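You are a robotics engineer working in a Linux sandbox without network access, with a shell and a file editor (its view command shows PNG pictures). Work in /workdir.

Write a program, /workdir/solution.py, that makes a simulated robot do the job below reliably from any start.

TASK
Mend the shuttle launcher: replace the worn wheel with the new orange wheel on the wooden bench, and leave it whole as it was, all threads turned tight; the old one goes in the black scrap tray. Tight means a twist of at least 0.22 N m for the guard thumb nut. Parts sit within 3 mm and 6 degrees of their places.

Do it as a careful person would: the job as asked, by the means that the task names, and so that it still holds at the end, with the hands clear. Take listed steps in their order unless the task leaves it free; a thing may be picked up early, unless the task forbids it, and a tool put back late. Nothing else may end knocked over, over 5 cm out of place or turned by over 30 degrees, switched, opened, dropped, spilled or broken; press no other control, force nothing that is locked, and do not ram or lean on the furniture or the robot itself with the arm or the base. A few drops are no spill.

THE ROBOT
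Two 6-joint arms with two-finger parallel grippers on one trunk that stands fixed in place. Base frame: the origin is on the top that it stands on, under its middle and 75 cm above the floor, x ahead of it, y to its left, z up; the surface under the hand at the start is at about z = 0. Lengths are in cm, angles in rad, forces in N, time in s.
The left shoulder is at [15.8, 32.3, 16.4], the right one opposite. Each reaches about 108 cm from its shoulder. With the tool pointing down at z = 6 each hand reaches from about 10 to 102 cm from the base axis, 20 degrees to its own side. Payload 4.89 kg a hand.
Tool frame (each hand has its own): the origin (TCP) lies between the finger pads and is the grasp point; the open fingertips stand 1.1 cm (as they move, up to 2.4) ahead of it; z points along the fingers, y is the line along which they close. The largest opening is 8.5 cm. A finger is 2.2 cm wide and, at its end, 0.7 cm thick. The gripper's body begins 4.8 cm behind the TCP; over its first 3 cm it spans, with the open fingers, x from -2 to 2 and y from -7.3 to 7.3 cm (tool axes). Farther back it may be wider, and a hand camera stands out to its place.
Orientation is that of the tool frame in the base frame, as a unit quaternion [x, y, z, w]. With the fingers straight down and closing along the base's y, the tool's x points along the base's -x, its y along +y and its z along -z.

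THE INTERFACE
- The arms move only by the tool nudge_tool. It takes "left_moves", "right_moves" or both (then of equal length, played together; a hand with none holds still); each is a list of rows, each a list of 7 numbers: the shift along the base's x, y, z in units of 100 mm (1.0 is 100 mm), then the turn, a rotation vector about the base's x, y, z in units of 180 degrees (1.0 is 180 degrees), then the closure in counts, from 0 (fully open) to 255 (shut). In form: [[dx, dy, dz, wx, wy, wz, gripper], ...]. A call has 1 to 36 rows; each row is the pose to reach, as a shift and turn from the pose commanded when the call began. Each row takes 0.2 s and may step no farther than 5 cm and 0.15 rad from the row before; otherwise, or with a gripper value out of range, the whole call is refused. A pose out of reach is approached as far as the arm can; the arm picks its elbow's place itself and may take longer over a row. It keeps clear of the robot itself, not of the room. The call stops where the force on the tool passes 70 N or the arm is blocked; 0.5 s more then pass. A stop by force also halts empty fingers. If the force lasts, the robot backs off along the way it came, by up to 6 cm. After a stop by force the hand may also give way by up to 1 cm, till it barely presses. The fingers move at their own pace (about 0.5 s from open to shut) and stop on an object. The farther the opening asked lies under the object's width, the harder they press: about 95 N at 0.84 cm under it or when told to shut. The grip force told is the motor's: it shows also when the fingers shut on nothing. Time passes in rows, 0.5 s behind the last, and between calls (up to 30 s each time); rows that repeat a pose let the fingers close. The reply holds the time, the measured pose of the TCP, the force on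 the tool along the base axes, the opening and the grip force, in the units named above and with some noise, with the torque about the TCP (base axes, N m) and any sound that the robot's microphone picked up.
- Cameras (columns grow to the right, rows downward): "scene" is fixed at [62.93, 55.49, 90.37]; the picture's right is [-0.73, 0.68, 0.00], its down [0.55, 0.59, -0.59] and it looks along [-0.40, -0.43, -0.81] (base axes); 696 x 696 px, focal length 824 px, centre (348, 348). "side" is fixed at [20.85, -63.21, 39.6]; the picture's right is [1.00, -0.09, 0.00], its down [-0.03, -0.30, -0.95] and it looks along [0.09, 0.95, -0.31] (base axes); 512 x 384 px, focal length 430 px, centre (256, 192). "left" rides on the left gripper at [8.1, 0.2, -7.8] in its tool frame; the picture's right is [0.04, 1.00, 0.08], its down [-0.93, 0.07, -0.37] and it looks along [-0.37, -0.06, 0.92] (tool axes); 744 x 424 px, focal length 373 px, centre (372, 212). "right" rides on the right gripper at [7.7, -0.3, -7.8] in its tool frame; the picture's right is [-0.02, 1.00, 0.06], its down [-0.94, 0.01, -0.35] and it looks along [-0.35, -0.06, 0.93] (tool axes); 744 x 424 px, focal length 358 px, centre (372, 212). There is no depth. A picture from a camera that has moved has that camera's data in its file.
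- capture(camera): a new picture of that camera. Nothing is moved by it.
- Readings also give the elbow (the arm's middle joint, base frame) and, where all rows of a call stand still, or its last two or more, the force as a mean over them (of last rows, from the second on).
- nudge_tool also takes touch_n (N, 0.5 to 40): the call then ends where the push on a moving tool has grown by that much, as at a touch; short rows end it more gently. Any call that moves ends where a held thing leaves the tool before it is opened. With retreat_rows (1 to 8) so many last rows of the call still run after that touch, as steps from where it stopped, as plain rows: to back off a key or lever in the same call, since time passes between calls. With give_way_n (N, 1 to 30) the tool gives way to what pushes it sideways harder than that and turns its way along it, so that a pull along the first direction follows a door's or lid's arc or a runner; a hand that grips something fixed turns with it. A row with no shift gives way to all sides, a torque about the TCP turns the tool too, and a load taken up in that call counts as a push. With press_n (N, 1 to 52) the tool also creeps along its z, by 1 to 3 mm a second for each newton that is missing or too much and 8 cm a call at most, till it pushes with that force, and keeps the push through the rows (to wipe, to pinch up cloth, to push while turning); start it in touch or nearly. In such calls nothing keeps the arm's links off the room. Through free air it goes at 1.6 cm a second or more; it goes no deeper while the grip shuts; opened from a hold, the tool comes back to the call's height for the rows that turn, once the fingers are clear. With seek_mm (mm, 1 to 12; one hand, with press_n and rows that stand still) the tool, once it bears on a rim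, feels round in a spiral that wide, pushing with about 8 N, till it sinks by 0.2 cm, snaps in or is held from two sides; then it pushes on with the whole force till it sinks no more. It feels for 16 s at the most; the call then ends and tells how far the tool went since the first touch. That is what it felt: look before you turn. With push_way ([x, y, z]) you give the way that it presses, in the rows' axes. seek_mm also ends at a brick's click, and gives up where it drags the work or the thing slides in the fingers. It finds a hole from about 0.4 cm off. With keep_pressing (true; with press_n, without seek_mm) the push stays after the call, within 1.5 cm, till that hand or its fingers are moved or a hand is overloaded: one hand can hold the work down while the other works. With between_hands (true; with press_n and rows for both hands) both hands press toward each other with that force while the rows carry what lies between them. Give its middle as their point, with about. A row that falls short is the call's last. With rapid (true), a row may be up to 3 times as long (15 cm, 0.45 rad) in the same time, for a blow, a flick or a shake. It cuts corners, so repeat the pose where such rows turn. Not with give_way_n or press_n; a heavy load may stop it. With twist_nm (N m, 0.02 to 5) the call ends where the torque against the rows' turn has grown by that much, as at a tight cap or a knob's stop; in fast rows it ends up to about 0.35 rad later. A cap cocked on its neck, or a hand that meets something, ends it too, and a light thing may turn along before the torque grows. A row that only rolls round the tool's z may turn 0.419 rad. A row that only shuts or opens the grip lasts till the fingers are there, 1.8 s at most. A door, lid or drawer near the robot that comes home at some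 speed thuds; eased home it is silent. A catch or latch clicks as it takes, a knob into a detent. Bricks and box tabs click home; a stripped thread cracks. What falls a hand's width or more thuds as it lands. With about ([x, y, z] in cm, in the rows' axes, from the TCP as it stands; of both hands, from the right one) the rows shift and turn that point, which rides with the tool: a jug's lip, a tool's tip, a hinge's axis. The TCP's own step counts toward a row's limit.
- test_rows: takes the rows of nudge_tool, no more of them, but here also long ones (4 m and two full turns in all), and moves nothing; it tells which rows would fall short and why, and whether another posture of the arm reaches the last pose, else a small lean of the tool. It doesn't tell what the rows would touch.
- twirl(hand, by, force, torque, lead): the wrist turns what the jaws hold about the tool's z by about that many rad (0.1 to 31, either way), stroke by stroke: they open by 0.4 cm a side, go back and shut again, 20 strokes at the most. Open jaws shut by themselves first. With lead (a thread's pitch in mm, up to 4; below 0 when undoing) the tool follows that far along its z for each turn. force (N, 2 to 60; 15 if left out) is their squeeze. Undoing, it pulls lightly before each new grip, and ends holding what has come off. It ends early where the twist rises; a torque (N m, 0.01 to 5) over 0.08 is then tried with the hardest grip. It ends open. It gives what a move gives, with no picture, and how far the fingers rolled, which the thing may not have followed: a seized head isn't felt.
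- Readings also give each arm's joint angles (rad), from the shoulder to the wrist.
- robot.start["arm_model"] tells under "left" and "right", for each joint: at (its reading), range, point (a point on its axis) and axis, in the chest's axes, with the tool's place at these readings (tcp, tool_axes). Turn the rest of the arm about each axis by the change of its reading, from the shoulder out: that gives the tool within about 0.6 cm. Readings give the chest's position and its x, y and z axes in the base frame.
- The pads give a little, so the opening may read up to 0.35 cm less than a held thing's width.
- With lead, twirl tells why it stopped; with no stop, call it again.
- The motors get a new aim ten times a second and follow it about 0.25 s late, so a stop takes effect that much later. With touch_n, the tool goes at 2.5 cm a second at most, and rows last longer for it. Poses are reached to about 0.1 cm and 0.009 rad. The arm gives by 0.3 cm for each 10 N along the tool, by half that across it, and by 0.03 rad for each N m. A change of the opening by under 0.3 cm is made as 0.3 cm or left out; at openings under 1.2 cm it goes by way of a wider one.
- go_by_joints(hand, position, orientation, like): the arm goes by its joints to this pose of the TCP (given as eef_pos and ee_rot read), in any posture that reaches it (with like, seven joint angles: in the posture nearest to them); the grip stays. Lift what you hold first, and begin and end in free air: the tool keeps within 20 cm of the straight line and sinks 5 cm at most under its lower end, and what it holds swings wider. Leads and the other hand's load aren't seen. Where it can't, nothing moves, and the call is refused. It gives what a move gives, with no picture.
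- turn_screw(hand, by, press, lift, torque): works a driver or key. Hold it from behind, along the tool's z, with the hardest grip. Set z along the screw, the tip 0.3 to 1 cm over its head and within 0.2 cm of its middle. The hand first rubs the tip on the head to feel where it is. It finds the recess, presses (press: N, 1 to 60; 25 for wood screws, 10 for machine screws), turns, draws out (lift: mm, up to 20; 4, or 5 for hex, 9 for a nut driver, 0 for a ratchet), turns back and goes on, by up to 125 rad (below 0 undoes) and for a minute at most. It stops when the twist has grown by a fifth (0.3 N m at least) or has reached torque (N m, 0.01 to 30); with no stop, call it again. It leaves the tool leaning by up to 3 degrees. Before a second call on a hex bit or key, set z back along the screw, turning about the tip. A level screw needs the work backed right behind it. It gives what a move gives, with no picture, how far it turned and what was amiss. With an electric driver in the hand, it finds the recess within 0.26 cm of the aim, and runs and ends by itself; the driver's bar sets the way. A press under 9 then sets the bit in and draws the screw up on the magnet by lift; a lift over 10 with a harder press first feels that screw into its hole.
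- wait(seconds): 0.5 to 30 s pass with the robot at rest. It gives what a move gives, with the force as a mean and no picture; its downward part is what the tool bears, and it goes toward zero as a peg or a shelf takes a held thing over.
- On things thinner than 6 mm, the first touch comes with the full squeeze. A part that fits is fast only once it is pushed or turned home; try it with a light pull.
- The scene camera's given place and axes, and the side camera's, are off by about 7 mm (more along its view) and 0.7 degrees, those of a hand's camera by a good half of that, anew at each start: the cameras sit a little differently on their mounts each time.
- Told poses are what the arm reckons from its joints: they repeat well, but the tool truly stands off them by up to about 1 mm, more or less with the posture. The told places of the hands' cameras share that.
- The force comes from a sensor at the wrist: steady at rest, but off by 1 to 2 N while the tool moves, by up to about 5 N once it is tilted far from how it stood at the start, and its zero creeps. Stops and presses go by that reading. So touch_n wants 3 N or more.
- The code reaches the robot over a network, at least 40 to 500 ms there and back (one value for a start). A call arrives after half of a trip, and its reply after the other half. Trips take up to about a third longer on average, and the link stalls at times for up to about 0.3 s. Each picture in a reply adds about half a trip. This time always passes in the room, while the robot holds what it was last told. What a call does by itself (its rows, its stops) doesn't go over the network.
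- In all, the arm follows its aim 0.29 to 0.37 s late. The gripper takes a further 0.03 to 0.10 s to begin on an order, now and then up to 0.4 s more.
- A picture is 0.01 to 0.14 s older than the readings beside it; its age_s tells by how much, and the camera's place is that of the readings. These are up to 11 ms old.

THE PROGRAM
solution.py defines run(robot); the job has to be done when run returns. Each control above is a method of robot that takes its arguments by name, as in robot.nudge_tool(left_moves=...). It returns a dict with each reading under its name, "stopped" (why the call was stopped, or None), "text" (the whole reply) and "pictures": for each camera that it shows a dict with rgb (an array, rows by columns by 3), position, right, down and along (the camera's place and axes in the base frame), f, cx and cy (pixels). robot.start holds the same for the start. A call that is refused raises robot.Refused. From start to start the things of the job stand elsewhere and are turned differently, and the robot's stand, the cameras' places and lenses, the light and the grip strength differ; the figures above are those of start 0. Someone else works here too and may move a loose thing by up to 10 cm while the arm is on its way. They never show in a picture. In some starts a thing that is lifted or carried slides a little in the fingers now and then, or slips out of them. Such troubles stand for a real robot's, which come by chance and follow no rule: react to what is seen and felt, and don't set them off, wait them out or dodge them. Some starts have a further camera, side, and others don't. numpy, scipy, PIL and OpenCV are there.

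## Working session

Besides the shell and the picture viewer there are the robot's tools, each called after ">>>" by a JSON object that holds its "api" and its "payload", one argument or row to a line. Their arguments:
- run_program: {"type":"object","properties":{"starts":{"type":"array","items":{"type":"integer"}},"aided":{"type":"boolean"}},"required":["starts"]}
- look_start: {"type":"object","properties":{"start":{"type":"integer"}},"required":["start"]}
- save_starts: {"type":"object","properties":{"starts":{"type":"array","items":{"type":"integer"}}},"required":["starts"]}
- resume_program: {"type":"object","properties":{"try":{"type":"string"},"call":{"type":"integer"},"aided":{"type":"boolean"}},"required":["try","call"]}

Start 0 reads:
clock: 0.0
left_eef_pos: [39.26, 56.31, 35.46]
left_ee_rot: [0.001, 1.0, -0.002, -0.002]
left_contact_force: [0.1, 0.2, -0.1]
left_wrist_torque: [-0.03, 0.01, 0.01]
left_gripper_width: 8.51
left_finger_force: 0.2
left_joint angles: [-0.785, -0.368, 0.0, 1.845, 1.471, 1.571, -0.787]
left_elbow: [-4.3, 30.7, 56.11]
right_eef_pos: [38.81, 1.97, 34.72]
right_ee_rot: [0.0, 1.0, 0.0, 0.0]
right_contact_force: [-0.1, 0.0, 0.1]
right_wrist_torque: [0.01, -0.02, 0.0]
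right_gripper_width: 8.51
right_finger_force: 0.0
right_joint angles: [0.682, 0.094, 0.0, 1.471, 1.566, 1.571, 0.682]
right_elbow: [8.69, -38.89, 58.7]
chest position: [0.01, -0.01, 16.39]
chest axes: [[1.0, 0.0002, 0.0], [-0.0002, 1.0, 0.0], [0.0, 0.0, 1.0]]
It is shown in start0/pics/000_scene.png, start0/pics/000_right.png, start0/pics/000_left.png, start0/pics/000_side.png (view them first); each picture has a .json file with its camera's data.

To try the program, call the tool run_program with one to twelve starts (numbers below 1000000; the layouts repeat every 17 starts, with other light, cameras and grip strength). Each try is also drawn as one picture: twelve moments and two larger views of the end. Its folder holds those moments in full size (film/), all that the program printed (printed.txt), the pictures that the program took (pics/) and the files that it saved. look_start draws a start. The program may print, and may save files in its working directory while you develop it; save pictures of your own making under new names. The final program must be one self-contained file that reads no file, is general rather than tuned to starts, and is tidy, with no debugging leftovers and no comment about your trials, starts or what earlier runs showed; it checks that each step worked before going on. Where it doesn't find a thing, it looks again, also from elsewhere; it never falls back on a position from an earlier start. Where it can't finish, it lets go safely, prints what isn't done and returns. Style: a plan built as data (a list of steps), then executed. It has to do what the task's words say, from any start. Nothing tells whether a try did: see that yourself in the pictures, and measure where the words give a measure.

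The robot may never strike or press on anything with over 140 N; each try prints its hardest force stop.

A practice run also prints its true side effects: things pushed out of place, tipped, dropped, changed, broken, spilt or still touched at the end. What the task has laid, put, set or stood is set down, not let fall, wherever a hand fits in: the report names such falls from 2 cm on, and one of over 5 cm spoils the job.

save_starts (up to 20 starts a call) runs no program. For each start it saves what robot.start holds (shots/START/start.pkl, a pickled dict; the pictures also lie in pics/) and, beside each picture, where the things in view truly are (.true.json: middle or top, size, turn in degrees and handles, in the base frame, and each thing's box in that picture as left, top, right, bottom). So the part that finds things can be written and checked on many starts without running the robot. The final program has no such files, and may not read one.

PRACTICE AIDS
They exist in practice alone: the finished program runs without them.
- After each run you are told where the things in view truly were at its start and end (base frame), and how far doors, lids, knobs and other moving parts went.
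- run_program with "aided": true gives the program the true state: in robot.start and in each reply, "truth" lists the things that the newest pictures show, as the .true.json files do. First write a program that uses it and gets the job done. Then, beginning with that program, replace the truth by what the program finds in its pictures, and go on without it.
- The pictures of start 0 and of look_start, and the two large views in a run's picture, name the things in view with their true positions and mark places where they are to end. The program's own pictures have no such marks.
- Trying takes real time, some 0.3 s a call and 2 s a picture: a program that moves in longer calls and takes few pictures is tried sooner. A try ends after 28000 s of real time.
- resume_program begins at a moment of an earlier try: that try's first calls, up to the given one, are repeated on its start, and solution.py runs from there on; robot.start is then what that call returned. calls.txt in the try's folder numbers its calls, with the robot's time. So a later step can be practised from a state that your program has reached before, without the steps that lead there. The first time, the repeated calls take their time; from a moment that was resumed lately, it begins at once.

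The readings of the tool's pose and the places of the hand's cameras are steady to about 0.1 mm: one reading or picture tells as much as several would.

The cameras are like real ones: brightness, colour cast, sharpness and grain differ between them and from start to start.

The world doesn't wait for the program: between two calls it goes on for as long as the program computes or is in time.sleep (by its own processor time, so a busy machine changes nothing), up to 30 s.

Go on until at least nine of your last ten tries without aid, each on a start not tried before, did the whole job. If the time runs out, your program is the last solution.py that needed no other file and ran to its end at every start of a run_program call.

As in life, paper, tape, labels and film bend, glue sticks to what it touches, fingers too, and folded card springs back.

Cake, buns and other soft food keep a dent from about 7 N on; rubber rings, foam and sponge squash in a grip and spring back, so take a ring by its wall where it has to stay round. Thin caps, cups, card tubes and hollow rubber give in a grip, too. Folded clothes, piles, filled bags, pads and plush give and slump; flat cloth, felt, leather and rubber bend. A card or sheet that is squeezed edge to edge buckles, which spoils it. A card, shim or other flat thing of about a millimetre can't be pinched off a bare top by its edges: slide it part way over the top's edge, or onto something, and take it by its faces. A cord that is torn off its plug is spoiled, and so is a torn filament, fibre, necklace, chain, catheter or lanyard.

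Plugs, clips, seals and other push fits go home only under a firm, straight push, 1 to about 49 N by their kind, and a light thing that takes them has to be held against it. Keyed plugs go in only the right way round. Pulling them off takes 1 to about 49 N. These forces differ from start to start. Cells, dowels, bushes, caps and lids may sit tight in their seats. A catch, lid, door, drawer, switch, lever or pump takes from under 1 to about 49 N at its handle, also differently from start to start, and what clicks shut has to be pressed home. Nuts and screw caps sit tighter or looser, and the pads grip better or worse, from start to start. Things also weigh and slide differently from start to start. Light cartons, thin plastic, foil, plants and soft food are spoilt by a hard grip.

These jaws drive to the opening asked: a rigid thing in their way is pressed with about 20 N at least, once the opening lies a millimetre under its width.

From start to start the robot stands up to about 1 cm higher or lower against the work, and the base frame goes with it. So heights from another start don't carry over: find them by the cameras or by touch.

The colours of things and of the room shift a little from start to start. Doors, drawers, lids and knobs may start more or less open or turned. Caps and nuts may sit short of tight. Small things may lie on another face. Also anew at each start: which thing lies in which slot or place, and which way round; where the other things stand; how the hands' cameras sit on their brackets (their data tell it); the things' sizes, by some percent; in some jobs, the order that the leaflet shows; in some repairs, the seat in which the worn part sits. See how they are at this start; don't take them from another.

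```bash
cd /workdir && ls -laR . | head -50 && for f in start0/pics/*.json; do echo $f; cat $f; echo; done; nproc; free -g; python3 -c "import sys, numpy, scipy, cv2; print(sys.version, numpy.__version__, scipy.__version__, cv2.__version__)"
```

```text
.:
total 16
drwxr-xr-x  4 agent agent 4096 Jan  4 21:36 .
drwxr-xr-x 22 root  root  4096 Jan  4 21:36 ..
drwxr-xr-x  2 agent agent 4096 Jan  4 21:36 pics
drwxr-xr-x  3 agent agent 4096 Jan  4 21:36 start0

./pics:
total 8
drwxr-xr-x 2 agent agent 4096 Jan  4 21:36 .
drwxr-xr-x 4 agent agent 4096 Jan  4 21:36 ..

./start0:
total 12
drwxr-xr-x 3 agent agent 4096 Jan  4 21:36 .
drwxr-xr-x 4 agent agent 4096 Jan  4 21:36 ..
drwxr-xr-x 2 agent agent 4096 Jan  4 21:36 pics

./start0/pics:
total 1768
drwxr-xr-x 2 agent agent   4096 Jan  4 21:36 .
drwxr-xr-x 3 agent agent   4096 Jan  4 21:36 ..
-rw-r--r-- 1 agent agent    197 Jan  1  1970 000_left.json
-rw-r--r-- 1 agent agent 393868 Jan  1  1970 000_left.png
-rw-r--r-- 1 agent agent    192 Jan  1  1970 000_right.json
-rw-r--r-- 1 agent agent 426883 Jan  1  1970 000_right.png
-rw-r--r-- 1 agent agent    194 Jan  1  1970 000_scene.json
-rw-r--r-- 1 agent agent 656289 Jan  1  1970 000_scene.png
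-rw-r--r-- 1 agent agent    192 Jan  1  1970 000_side.json
-rw-r--r-- 1 agent agent 297559 Jan  1  1970 000_side.png
start0/pics/000_left.json
{"position": [30.94, 56.54, 43.39], "right": [-0.0368, 0.9955, -0.0881], "down": [0.9277, 0.0668, 0.3673], "along": [0.3714, -0.0682, -0.9259], "f": 373.2, "cx": 372.0, "cy": 212.0, "age_s": 0.025}
start0/pics/000_right.json
{"position": [31.26, 1.61, 42.67], "right": [0.0147, 0.9981, -0.0592], "down": [0.9366, 0.007, 0.3502], "along": [0.35, -0.0606, -0.9348], "f": 358.3, "cx": 372.0, "cy": 212.0, "age_s": 0.054}
start0/pics/000_scene.json
{"position": [62.93, 55.49, 90.37], "right": [-0.7323, 0.681, 0.0], "down": [0.5513, 0.5928, -0.5871], "along": [-0.3998, -0.4299, -0.8095], "f": 824.5, "cx": 348.0, "cy": 348.0, "age_s": 0.039}
start0/pics/000_side.json
{"position": [20.85, -63.21, 39.6], "right": [0.9958, -0.0918, 0.0], "down": [-0.0281, -0.3047, -0.952], "along": [0.0874, 0.948, -0.306], "f": 429.7, "cx": 256.0, "cy": 192.0, "age_s": 0.028}
2
               total        used        free      shared  buff/cache   available
Mem:               3           0           3           0           0           3
Swap:              0           0           0
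3.13.15 (main, Aug  5 2026, 12:25:43) [GCC 15.3.0] 2.3.5 1.16.1 4.12.0
```

View /workdir/start0/pics/000_scene.png

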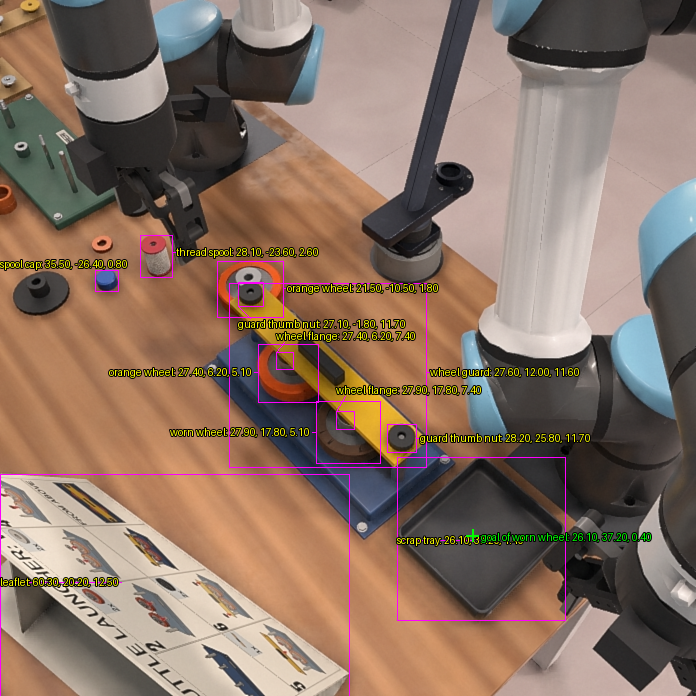

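View /workdir/start0/pics/000_right.png

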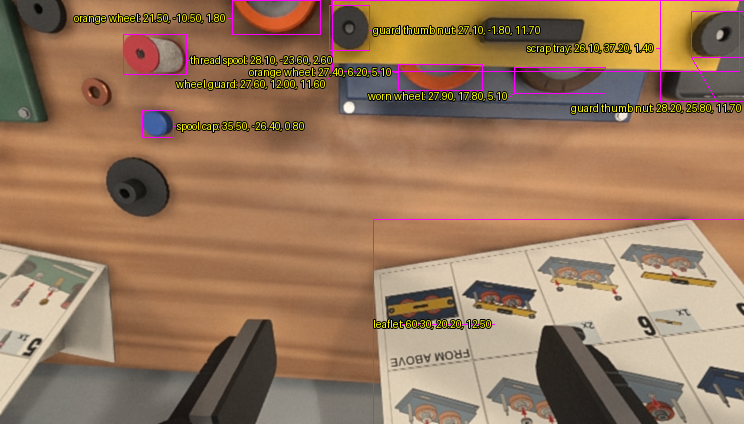

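View /workdir/start0/pics/000_left.png

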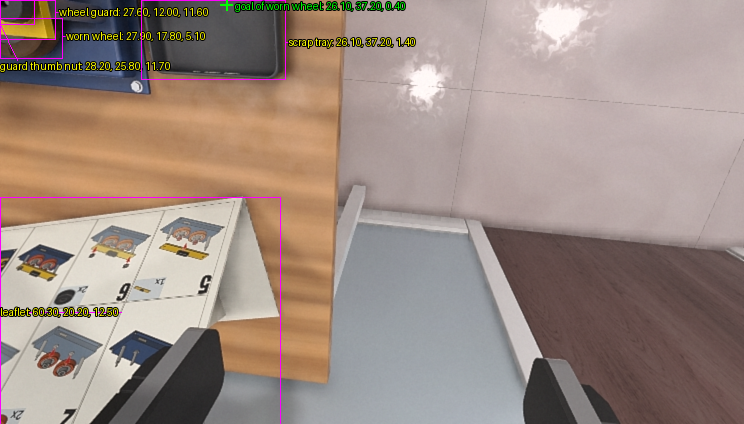

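View /workdir/start0/pics/000_side.png

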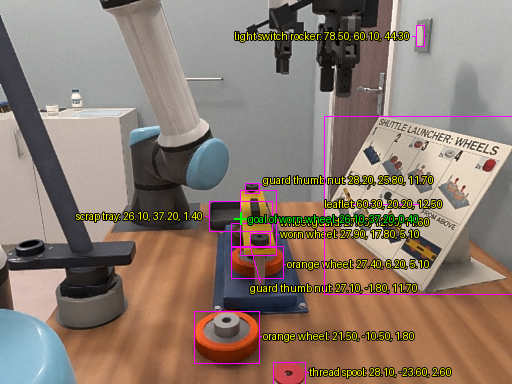

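>>> {"api": "save_starts", "payload": {
  "starts": [0,1,2,3,4,5,6,7,8,9,10,11,12,13,14,15,16]
}}

```text
shots/0: start.pkl, pics/000_scene.true.json, pics/000_right.true.json, pics/000_left.true.json, pics/000_side.true.json
shots/1: start.pkl, pics/000_scene.true.json, pics/000_right.true.json, pics/000_left.true.json, pics/000_side.true.json
shots/2: start.pkl, pics/000_scene.true.json, pics/000_right.true.json, pics/000_left.true.json, pics/000_side.true.json
shots/3: start.pkl, pics/000_scene.true.json, pics/000_right.true.json, pics/000_left.true.json, pics/000_side.true.json
shots/4: start.pkl, pics/000_scene.true.json, pics/000_right.true.json, pics/000_left.true.json, pics/000_side.true.json
shots/5: start.pkl, pics/000_scene.true.json, pics/000_right.true.json, pics/000_left.true.json, pics/000_side.true.json
shots/6: start.pkl, pics/000_scene.true.json, pics/000_right.true.json, pics/000_left.true.json, pics/000_side.true.json
shots/7: start.pkl, pics/000_scene.true.json, pics/000_right.true.json, pics/000_left.true.json, pics/000_side.true.json
shots/8: start.pkl, pics/000_scene.true.json, pics/000_right.true.json, pics/000_left.true.json, pics/000_side.true.json
shots/9: start.pkl, pics/000_scene.true.json, pics/000_right.true.json, pics/000_left.true.json, pics/000_side.true.json
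shots/10: start.pkl, pics/000_scene.true.json, pics/000_right.true.json, pics/000_left.true.json, pics/000_side.true.json
shots/11: start.pkl, pics/000_scene.true.json, pics/000_right.true.json, pics/000_left.true.json, pics/000_side.true.json
shots/12: start.pkl, pics/000_scene.true.json, pics/000_right.true.json, pics/000_left.true.json, pics/000_side.true.json
shots/13: start.pkl, pics/000_scene.true.json, pics/000_right.true.json, pics/000_left.true.json, pics/000_side.true.json
shots/14: start.pkl, pics/000_scene.true.json, pics/000_right.true.json, pics/000_left.true.json, pics/000_side.true.json
shots/15: start.pkl, pics/000_scene.true.json, pics/000_right.true.json, pics/000_left.true.json, pics/000_side.true.json
shots/16: start.pkl, pics/000_scene.true.json, pics/000_right.true.json, pics/000_left.true.json, pics/000_side.true.json
```

```bash
cd /workdir && ls shots/0 shots/0/pics && cat shots/0/pics/000_scene.true.json | python3 -m json.tool --compact; python3 -c "
import pickle
d=pickle.load(open('shots/0/start.pkl','rb'))
for k,v in d.items():
    if k=='pictures':
        for c,p in v.items(): print(c,{a:(b if a!='rgb' else b.shape) for a,b in p.items()})
    else: print(k,repr(v))
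"
```

```text
shots/0:
pics
start.pkl

shots/0/pics:
000_left.json
000_left.png
000_left.true.json
000_right.json
000_right.png
000_right.true.json
000_scene.json
000_scene.png
000_scene.true.json
000_side.json
000_side.png
000_side.true.json
{"time_s":0.0,"things":[{"name":"wheel guard","centre":[27.6,12.0,11.6],"size":[30.7,4.9,2.9],"yaw":-92.0,"tilt":0,"foot_top_z":[10.1,13.0],"box":[229,283,426,467]},{"name":"orange wheel","centre":[21.5,-10.5,1.8],"size":[9.2,9.2,3.7],"yaw":129.0,"tilt":0,"foot_top_z":[0.0,3.7],"box":[217,261,283,317]},{"name":"wheel flange","centre":[27.9,17.8,7.4],"size":[4.1,4.1,0.8],"yaw":-92.0,"tilt":0,"foot_top_z":[6.9,7.8],"box":[336,411,354,429]},{"name":"orange wheel","centre":[27.4,6.2,5.1],"size":[9.2,9.2,3.7],"yaw":-92.0,"tilt":0,"foot_top_z":[3.3,6.9],"box":[258,344,318,402]},{"name":"wheel flange","centre":[27.4,6.2,7.4],"size":[4.1,4.1,0.8],"yaw":-92.0,"tilt":0,"foot_top_z":[6.9,7.8],"box":[276,352,293,369]},{"name":"guard thumb nut","centre":[28.2,25.8,11.7],"size":[3.1,3.1,1.5],"yaw":-92.0,"tilt":0,"foot_top_z":[10.9,12.5],"box":[387,424,416,452]},{"name":"guard thumb nut","centre":[27.1,-1.8,11.7],"size":[3.1,3.1,1.5],"yaw":-92.0,"tilt":0,"foot_top_z":[10.9,12.5],"box":[238,282,263,306]},{"name":"worn wheel","centre":[27.9,17.8,5.1],"size":[9.2,9.2,3.7],"yaw":-92.0,"tilt":0,"foot_top_z":[3.3,6.9],"box":[316,401,380,463]},{"name":"black scrap tray","top":[26.1,37.2,0.4],"size":[12.5,13.9],"yaw":-90.0},{"name":"leaflet","centre":[60.3,20.2,12.5],"size":[39.5,18.1,25.0],"yaw":-79.0,"tilt":0,"foot_top_z":[0.0,25.0],"box":[0,474,349,696]},{"name":"light switch rocker","centre":[78.5,60.1,44.3],"handles":[[78.6,60.1,42.2]],"moves":"turns","axis":[-0.04,-1.0,0.0],"pivot":[78.6,60.1,44.3],"now":7.0,"shut_open":[-7.0,7.0]},{"name":"scrap tray","centre":[26.1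,37.2,1.4],"size":[13.5,14.9,2.8],"yaw":-90.0,"tilt":0,"foot_top_z":[0.0,2.7],"box":[397,457,565,620]},{"name":"thread spool","centre":[28.1,-23.6,2.6],"size":[3.6,3.6,5.2],"yaw":106.0,"tilt":0,"foot_top_z":[0.0,5.2],"box":[140,235,172,277]},{"name":"spool cap","centre":[35.5,-26.4,0.8],"size":[3.0,3.0,1.6],"yaw":80.0,"tilt":0,"foot_top_z":[0.0,1.6],"box":[95,270,118,291]}]}
stopped None
text 'clock: 0.0\nleft_eef_pos: [39.26, 56.31, 35.46]\nleft_ee_rot: [0.001, 1.0, -0.002, -0.002]\nleft_contact_force: [0.1, 0.2, -0.1]\nleft_wrist_torque: [-0.03, 0.01, 0.01]\nleft_gripper_width: 8.51\nleft_finger_force: 0.2\nleft_joint angles: [-0.785, -0.368, 0.0, 1.845, 1.471, 1.571, -0.787]\nleft_elbow: [-4.3, 30.7, 56.11]\nright_eef_pos: [38.81, 1.97, 34.72]\nright_ee_rot: [0.0, 1.0, 0.0, 0.0]\nright_contact_force: [-0.1, 0.0, 0.1]\nright_wrist_torque: [0.01, -0.02, 0.0]\nright_gripper_width: 8.51\nright_finger_force: 0.0\nright_joint angles: [0.682, 0.094, 0.0, 1.471, 1.566, 1.571, 0.682]\nright_elbow: [8.69, -38.89, 58.7]\nchest position: [0.01, -0.01, 16.39]\nchest axes: [[1.0, 0.0002, 0.0], [-0.0002, 1.0, 0.0], [0.0, 0.0, 1.0]]'
clock 0.0
left_eef_pos [39.26, 56.31, 35.46]
left_ee_rot [0.001, 1.0, -0.002, -0.002]
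left_contact_force [0.1, 0.2, -0.1]
left_wrist_torque [-0.03, 0.01, 0.01]
left_gripper_width 8.51
left_finger_force 0.2
left_joint angles [-0.785, -0.368, 0.0, 1.845, 1.471, 1.571, -0.787]
left_elbow [-4.3, 30.7, 56.11]
right_eef_pos [38.81, 1.97, 34.72]
right_ee_rot [0.0, 1.0, 0.0, 0.0]
right_contact_force [-0.1, 0.0, 0.1]
right_wrist_torque [0.01, -0.02, 0.0]
right_gripper_width 8.51
right_finger_force 0.0
right_joint angles [0.682, 0.094, 0.0, 1.471, 1.566, 1.571, 0.682]
right_elbow [8.69, -38.89, 58.7]
chest position [0.01, -0.01, 16.39]
chest axes [[1.0, 0.0002, 0.0], [-0.0002, 1.0, 0.0], [0.0, 0.0, 1.0]]
scene {'position': array([62.93, 55.49, 90.37]), 'right': array([-0.7323,  0.681 ,  0.    ]), 'down': array([ 0.5513,  0.5928, -0.5871]), 'along': array([-0.3998, -0.4299, -0.8095]), 'f': 824.5, 'cx': 348.0, 'cy': 348.0, 'age_s': 0.039, 'rgb': (696, 696, 3)}
right {'position': array([31.26,  1.61, 42.67]), 'right': array([ 0.0147,  0.9981, -0.0592]), 'down': array([0.9366, 0.007 , 0.3502]), 'along': array([ 0.35  , -0.0606, -0.9348]), 'f': 358.3, 'cx': 372.0, 'cy': 212.0, 'age_s': 0.054, 'rgb': (424, 744, 3)}
left {'position': array([30.94, 56.54, 43.39]), 'right': array([-0.0368,  0.9955, -0.0881]), 'down': array([0.9277, 0.0668, 0.3673]), 'along': array([ 0.3714, -0.0682, -0.9259]), 'f': 373.2, 'cx': 372.0, 'cy': 212.0, 'age_s': 0.025, 'rgb': (424, 744, 3)}
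side {'position': array([ 20.85, -63.21,  39.6 ]), 'right': array([ 0.9958, -0.0918,  0.    ]), 'down': array([-0.0281, -0.3047, -0.952 ]), 'along': array([ 0.0874,  0.948 , -0.306 ]), 'f': 429.7, 'cx': 256.0, 'cy': 192.0, 'age_s': 0.028, 'rgb': (384, 512, 3)}
arm_model {'left': {'at': [-0.78592, -0.36739, 0.00017, 1.84446, 1.47219, 1.57027, -0.78784], 'range': [[-2.96706, 2.96706], [-1.65806, 1.95477], [0.0, 0.0], [0.03491, 2.86234], [-1.15192, 4.76475], [-2.96706, 2.96706], [-3.05433, 3.05433]], 'point': [[6.0, 42.0, 0.0], [15.76, 32.25, 0.0], [15.76, 32.25, 0.0], [-4.29, 30.71, 39.67], [23.29, 58.32, 43.34], [32.27, 49.34, 43.34], [39.31, 56.38, 33.29]], 'axis': [[0.0, 0.0, -1.0], [-0.7075, 0.7068, 0.0], [0.0, 0.0, 0.0], [-0.7075, 0.7068, 0.0], [0.7075, -0.7068, 0.0], [0.7067, 0.7075, -0.0048], [0.003, 0.0039, 1.0]], 'slides': [False, False, False, False, False, False, False], 'tcp': [39.27, 56.32, 19.09], 'tool_axes': [[-1.0, 0.0019, 0.003], [0.0019, 1.0, -0.0039], [-0.003, -0.0039, -1.0]]}, 'right': {'at': [0.6826, 0.09407, 0.0, 1.47131, 1.56591, 1.57045, 0.6833], 'range': [[-2.96706, 2.96706], [-1.65806, 1.95477], [0.0, 0.0], [0.03491, 2.86234], [-1.15192, 4.76475], [-2.96706, 2.96706], [-3.05433, 3.05433]], 'point': [[6.0, -42.0, 0.0], [-2.71, -31.29, 0.0], [-2.71, -31.29, 0.0], [8.65, -38.94, 42.32], [39.07, -14.21, 42.53], [31.06, -4.36, 42.53], [38.82, 1.96, 32.53]], 'axis': [[0.0, 0.0, 1.0], [-0.6308, 0.7759, 0.0], [0.0, 0.0, 0.0], [-0.6308, 0.7759, 0.0], [0.6308, -0.7759, 0.0], [-0.7759, -0.6308, -0.0005], [0.0002, 0.0006, -1.0]], 'slides': [False, False, False, False, False, False, False], 'tcp': [38.82, 1.96, 18.33], 'tool_axes': [[-1.0, 0.0006, -0.0002], [0.0006, 1.0, 0.0006], [0.0002, 0.0006, -1.0]]}}
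```

```bash
cd /workdir && mkdir -p v && python3 -c "
from PIL import Image
import pickle
ims=[Image.fromarray(pickle.load(open(f'shots/{i}/start.pkl','rb'))['pictures']['scene']['rgb']) for i in range(17)]
for k,r in enumerate([range(0,9),range(9,17)]):
    M=Image.new('RGB',(3*600,3*600))
    for j,i in enumerate(r): M.paste(ims[i].resize((600,600)),((j%3)*600,(j//3)*600))
    M.save(f'v/scenes{k}.jpg',quality=90)
"
```

```text
(no output)
```

View /workdir/v/scenes0.jpg

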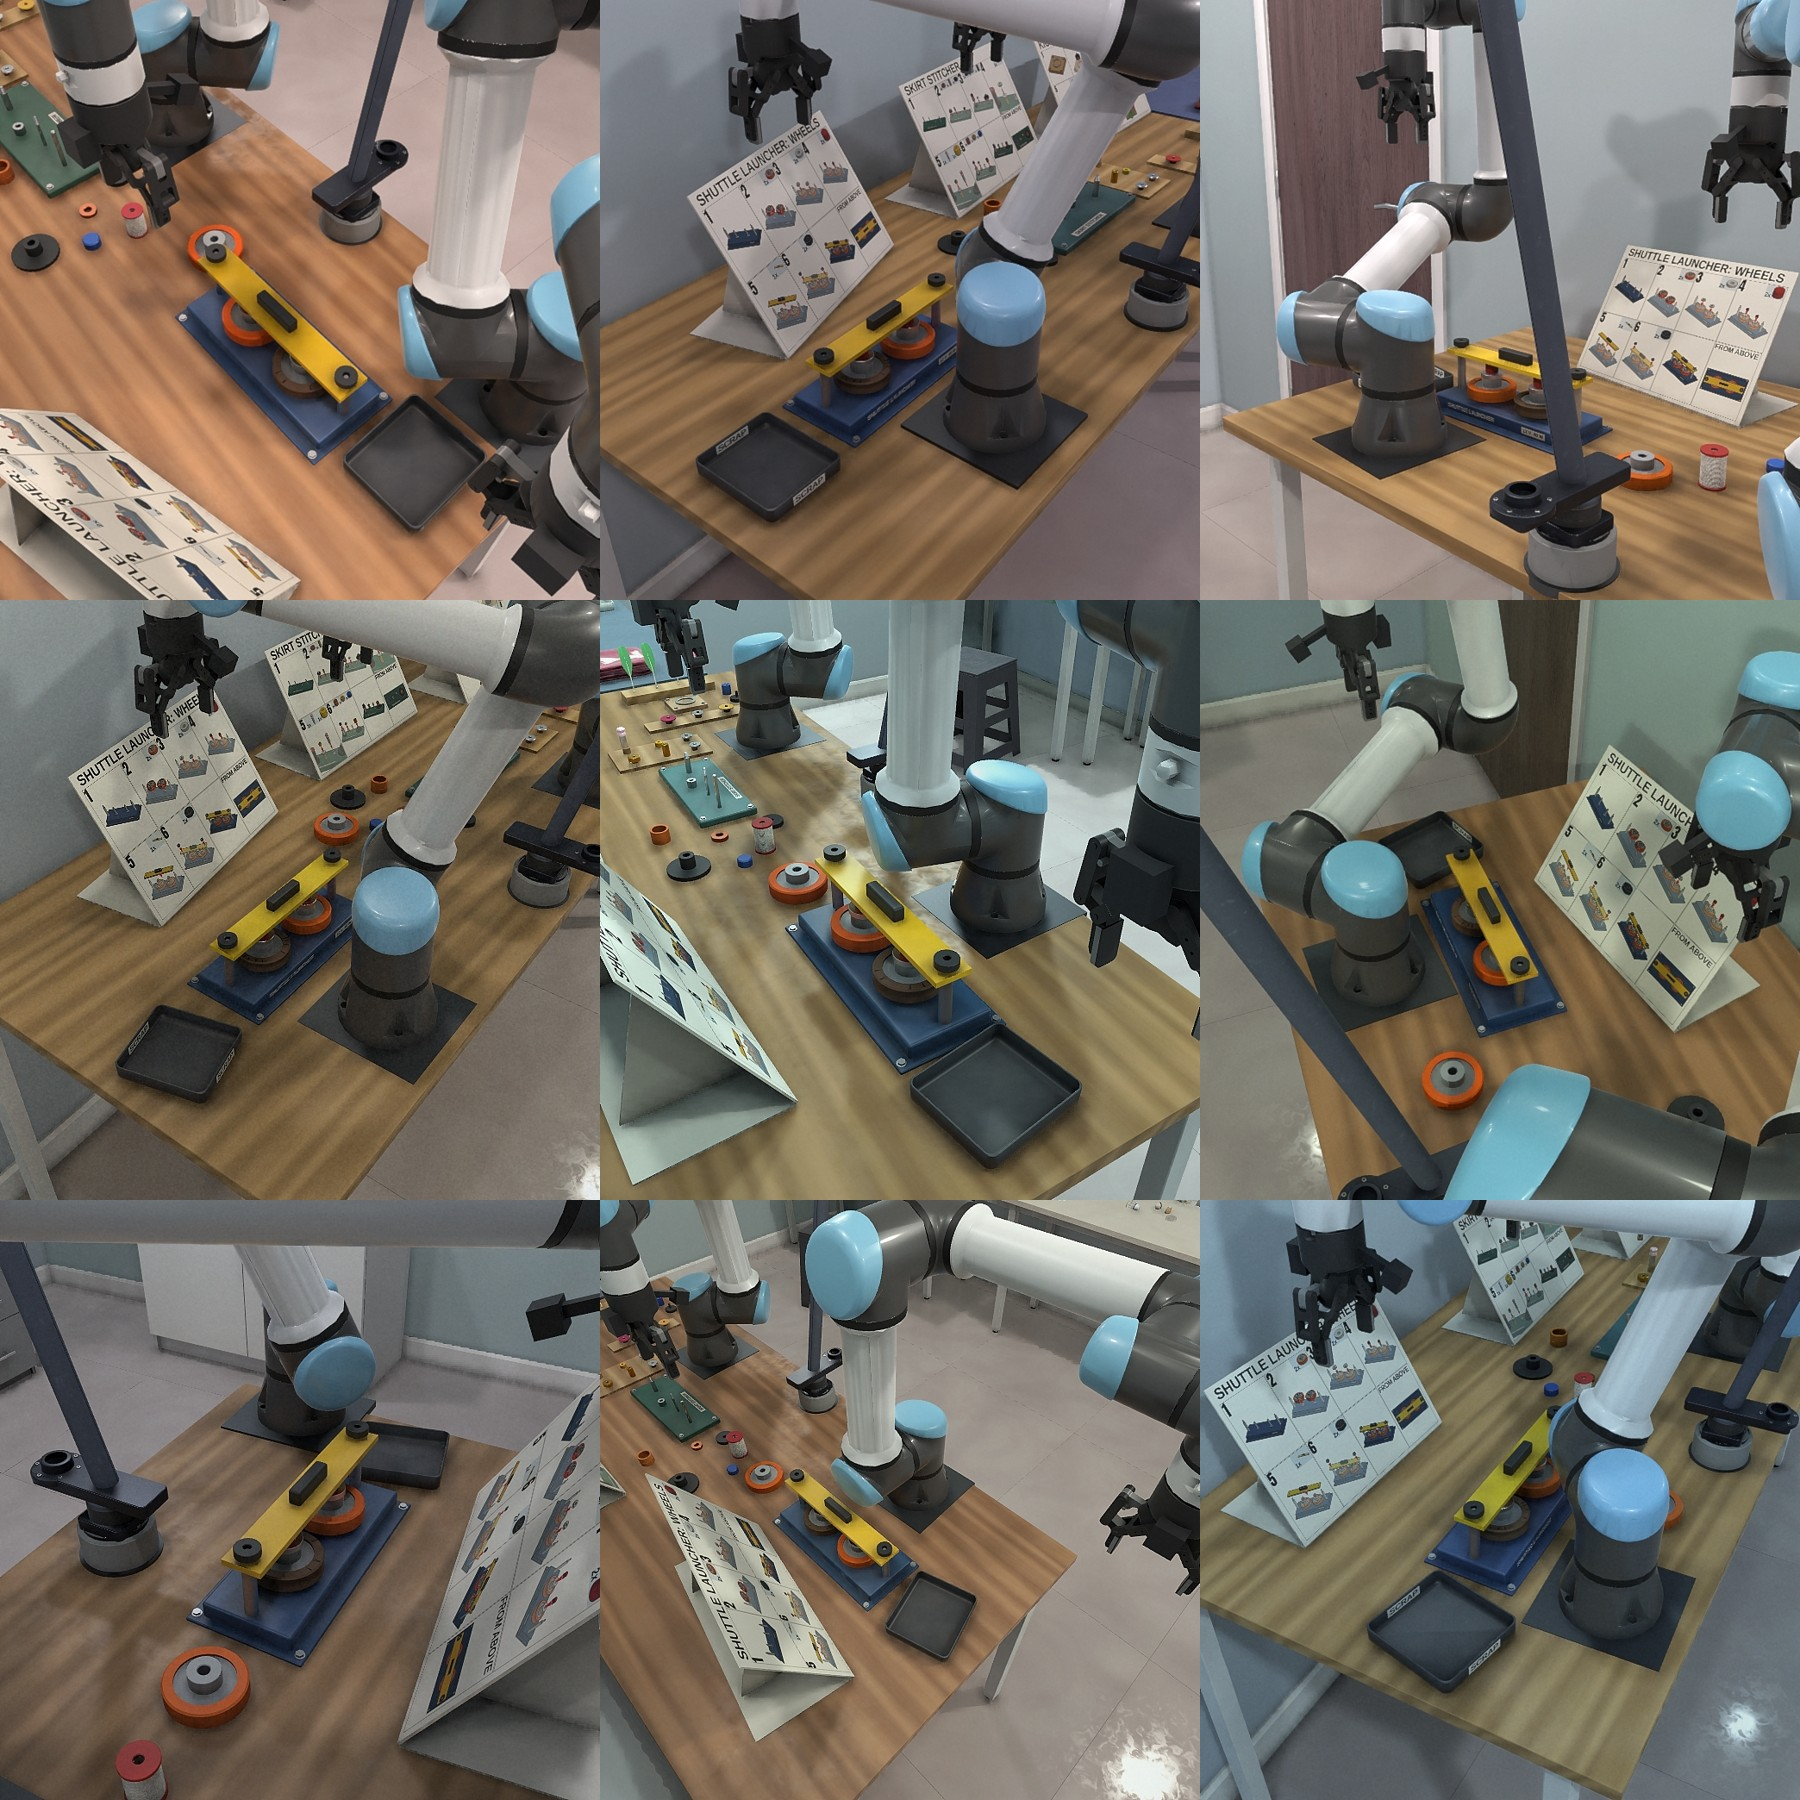

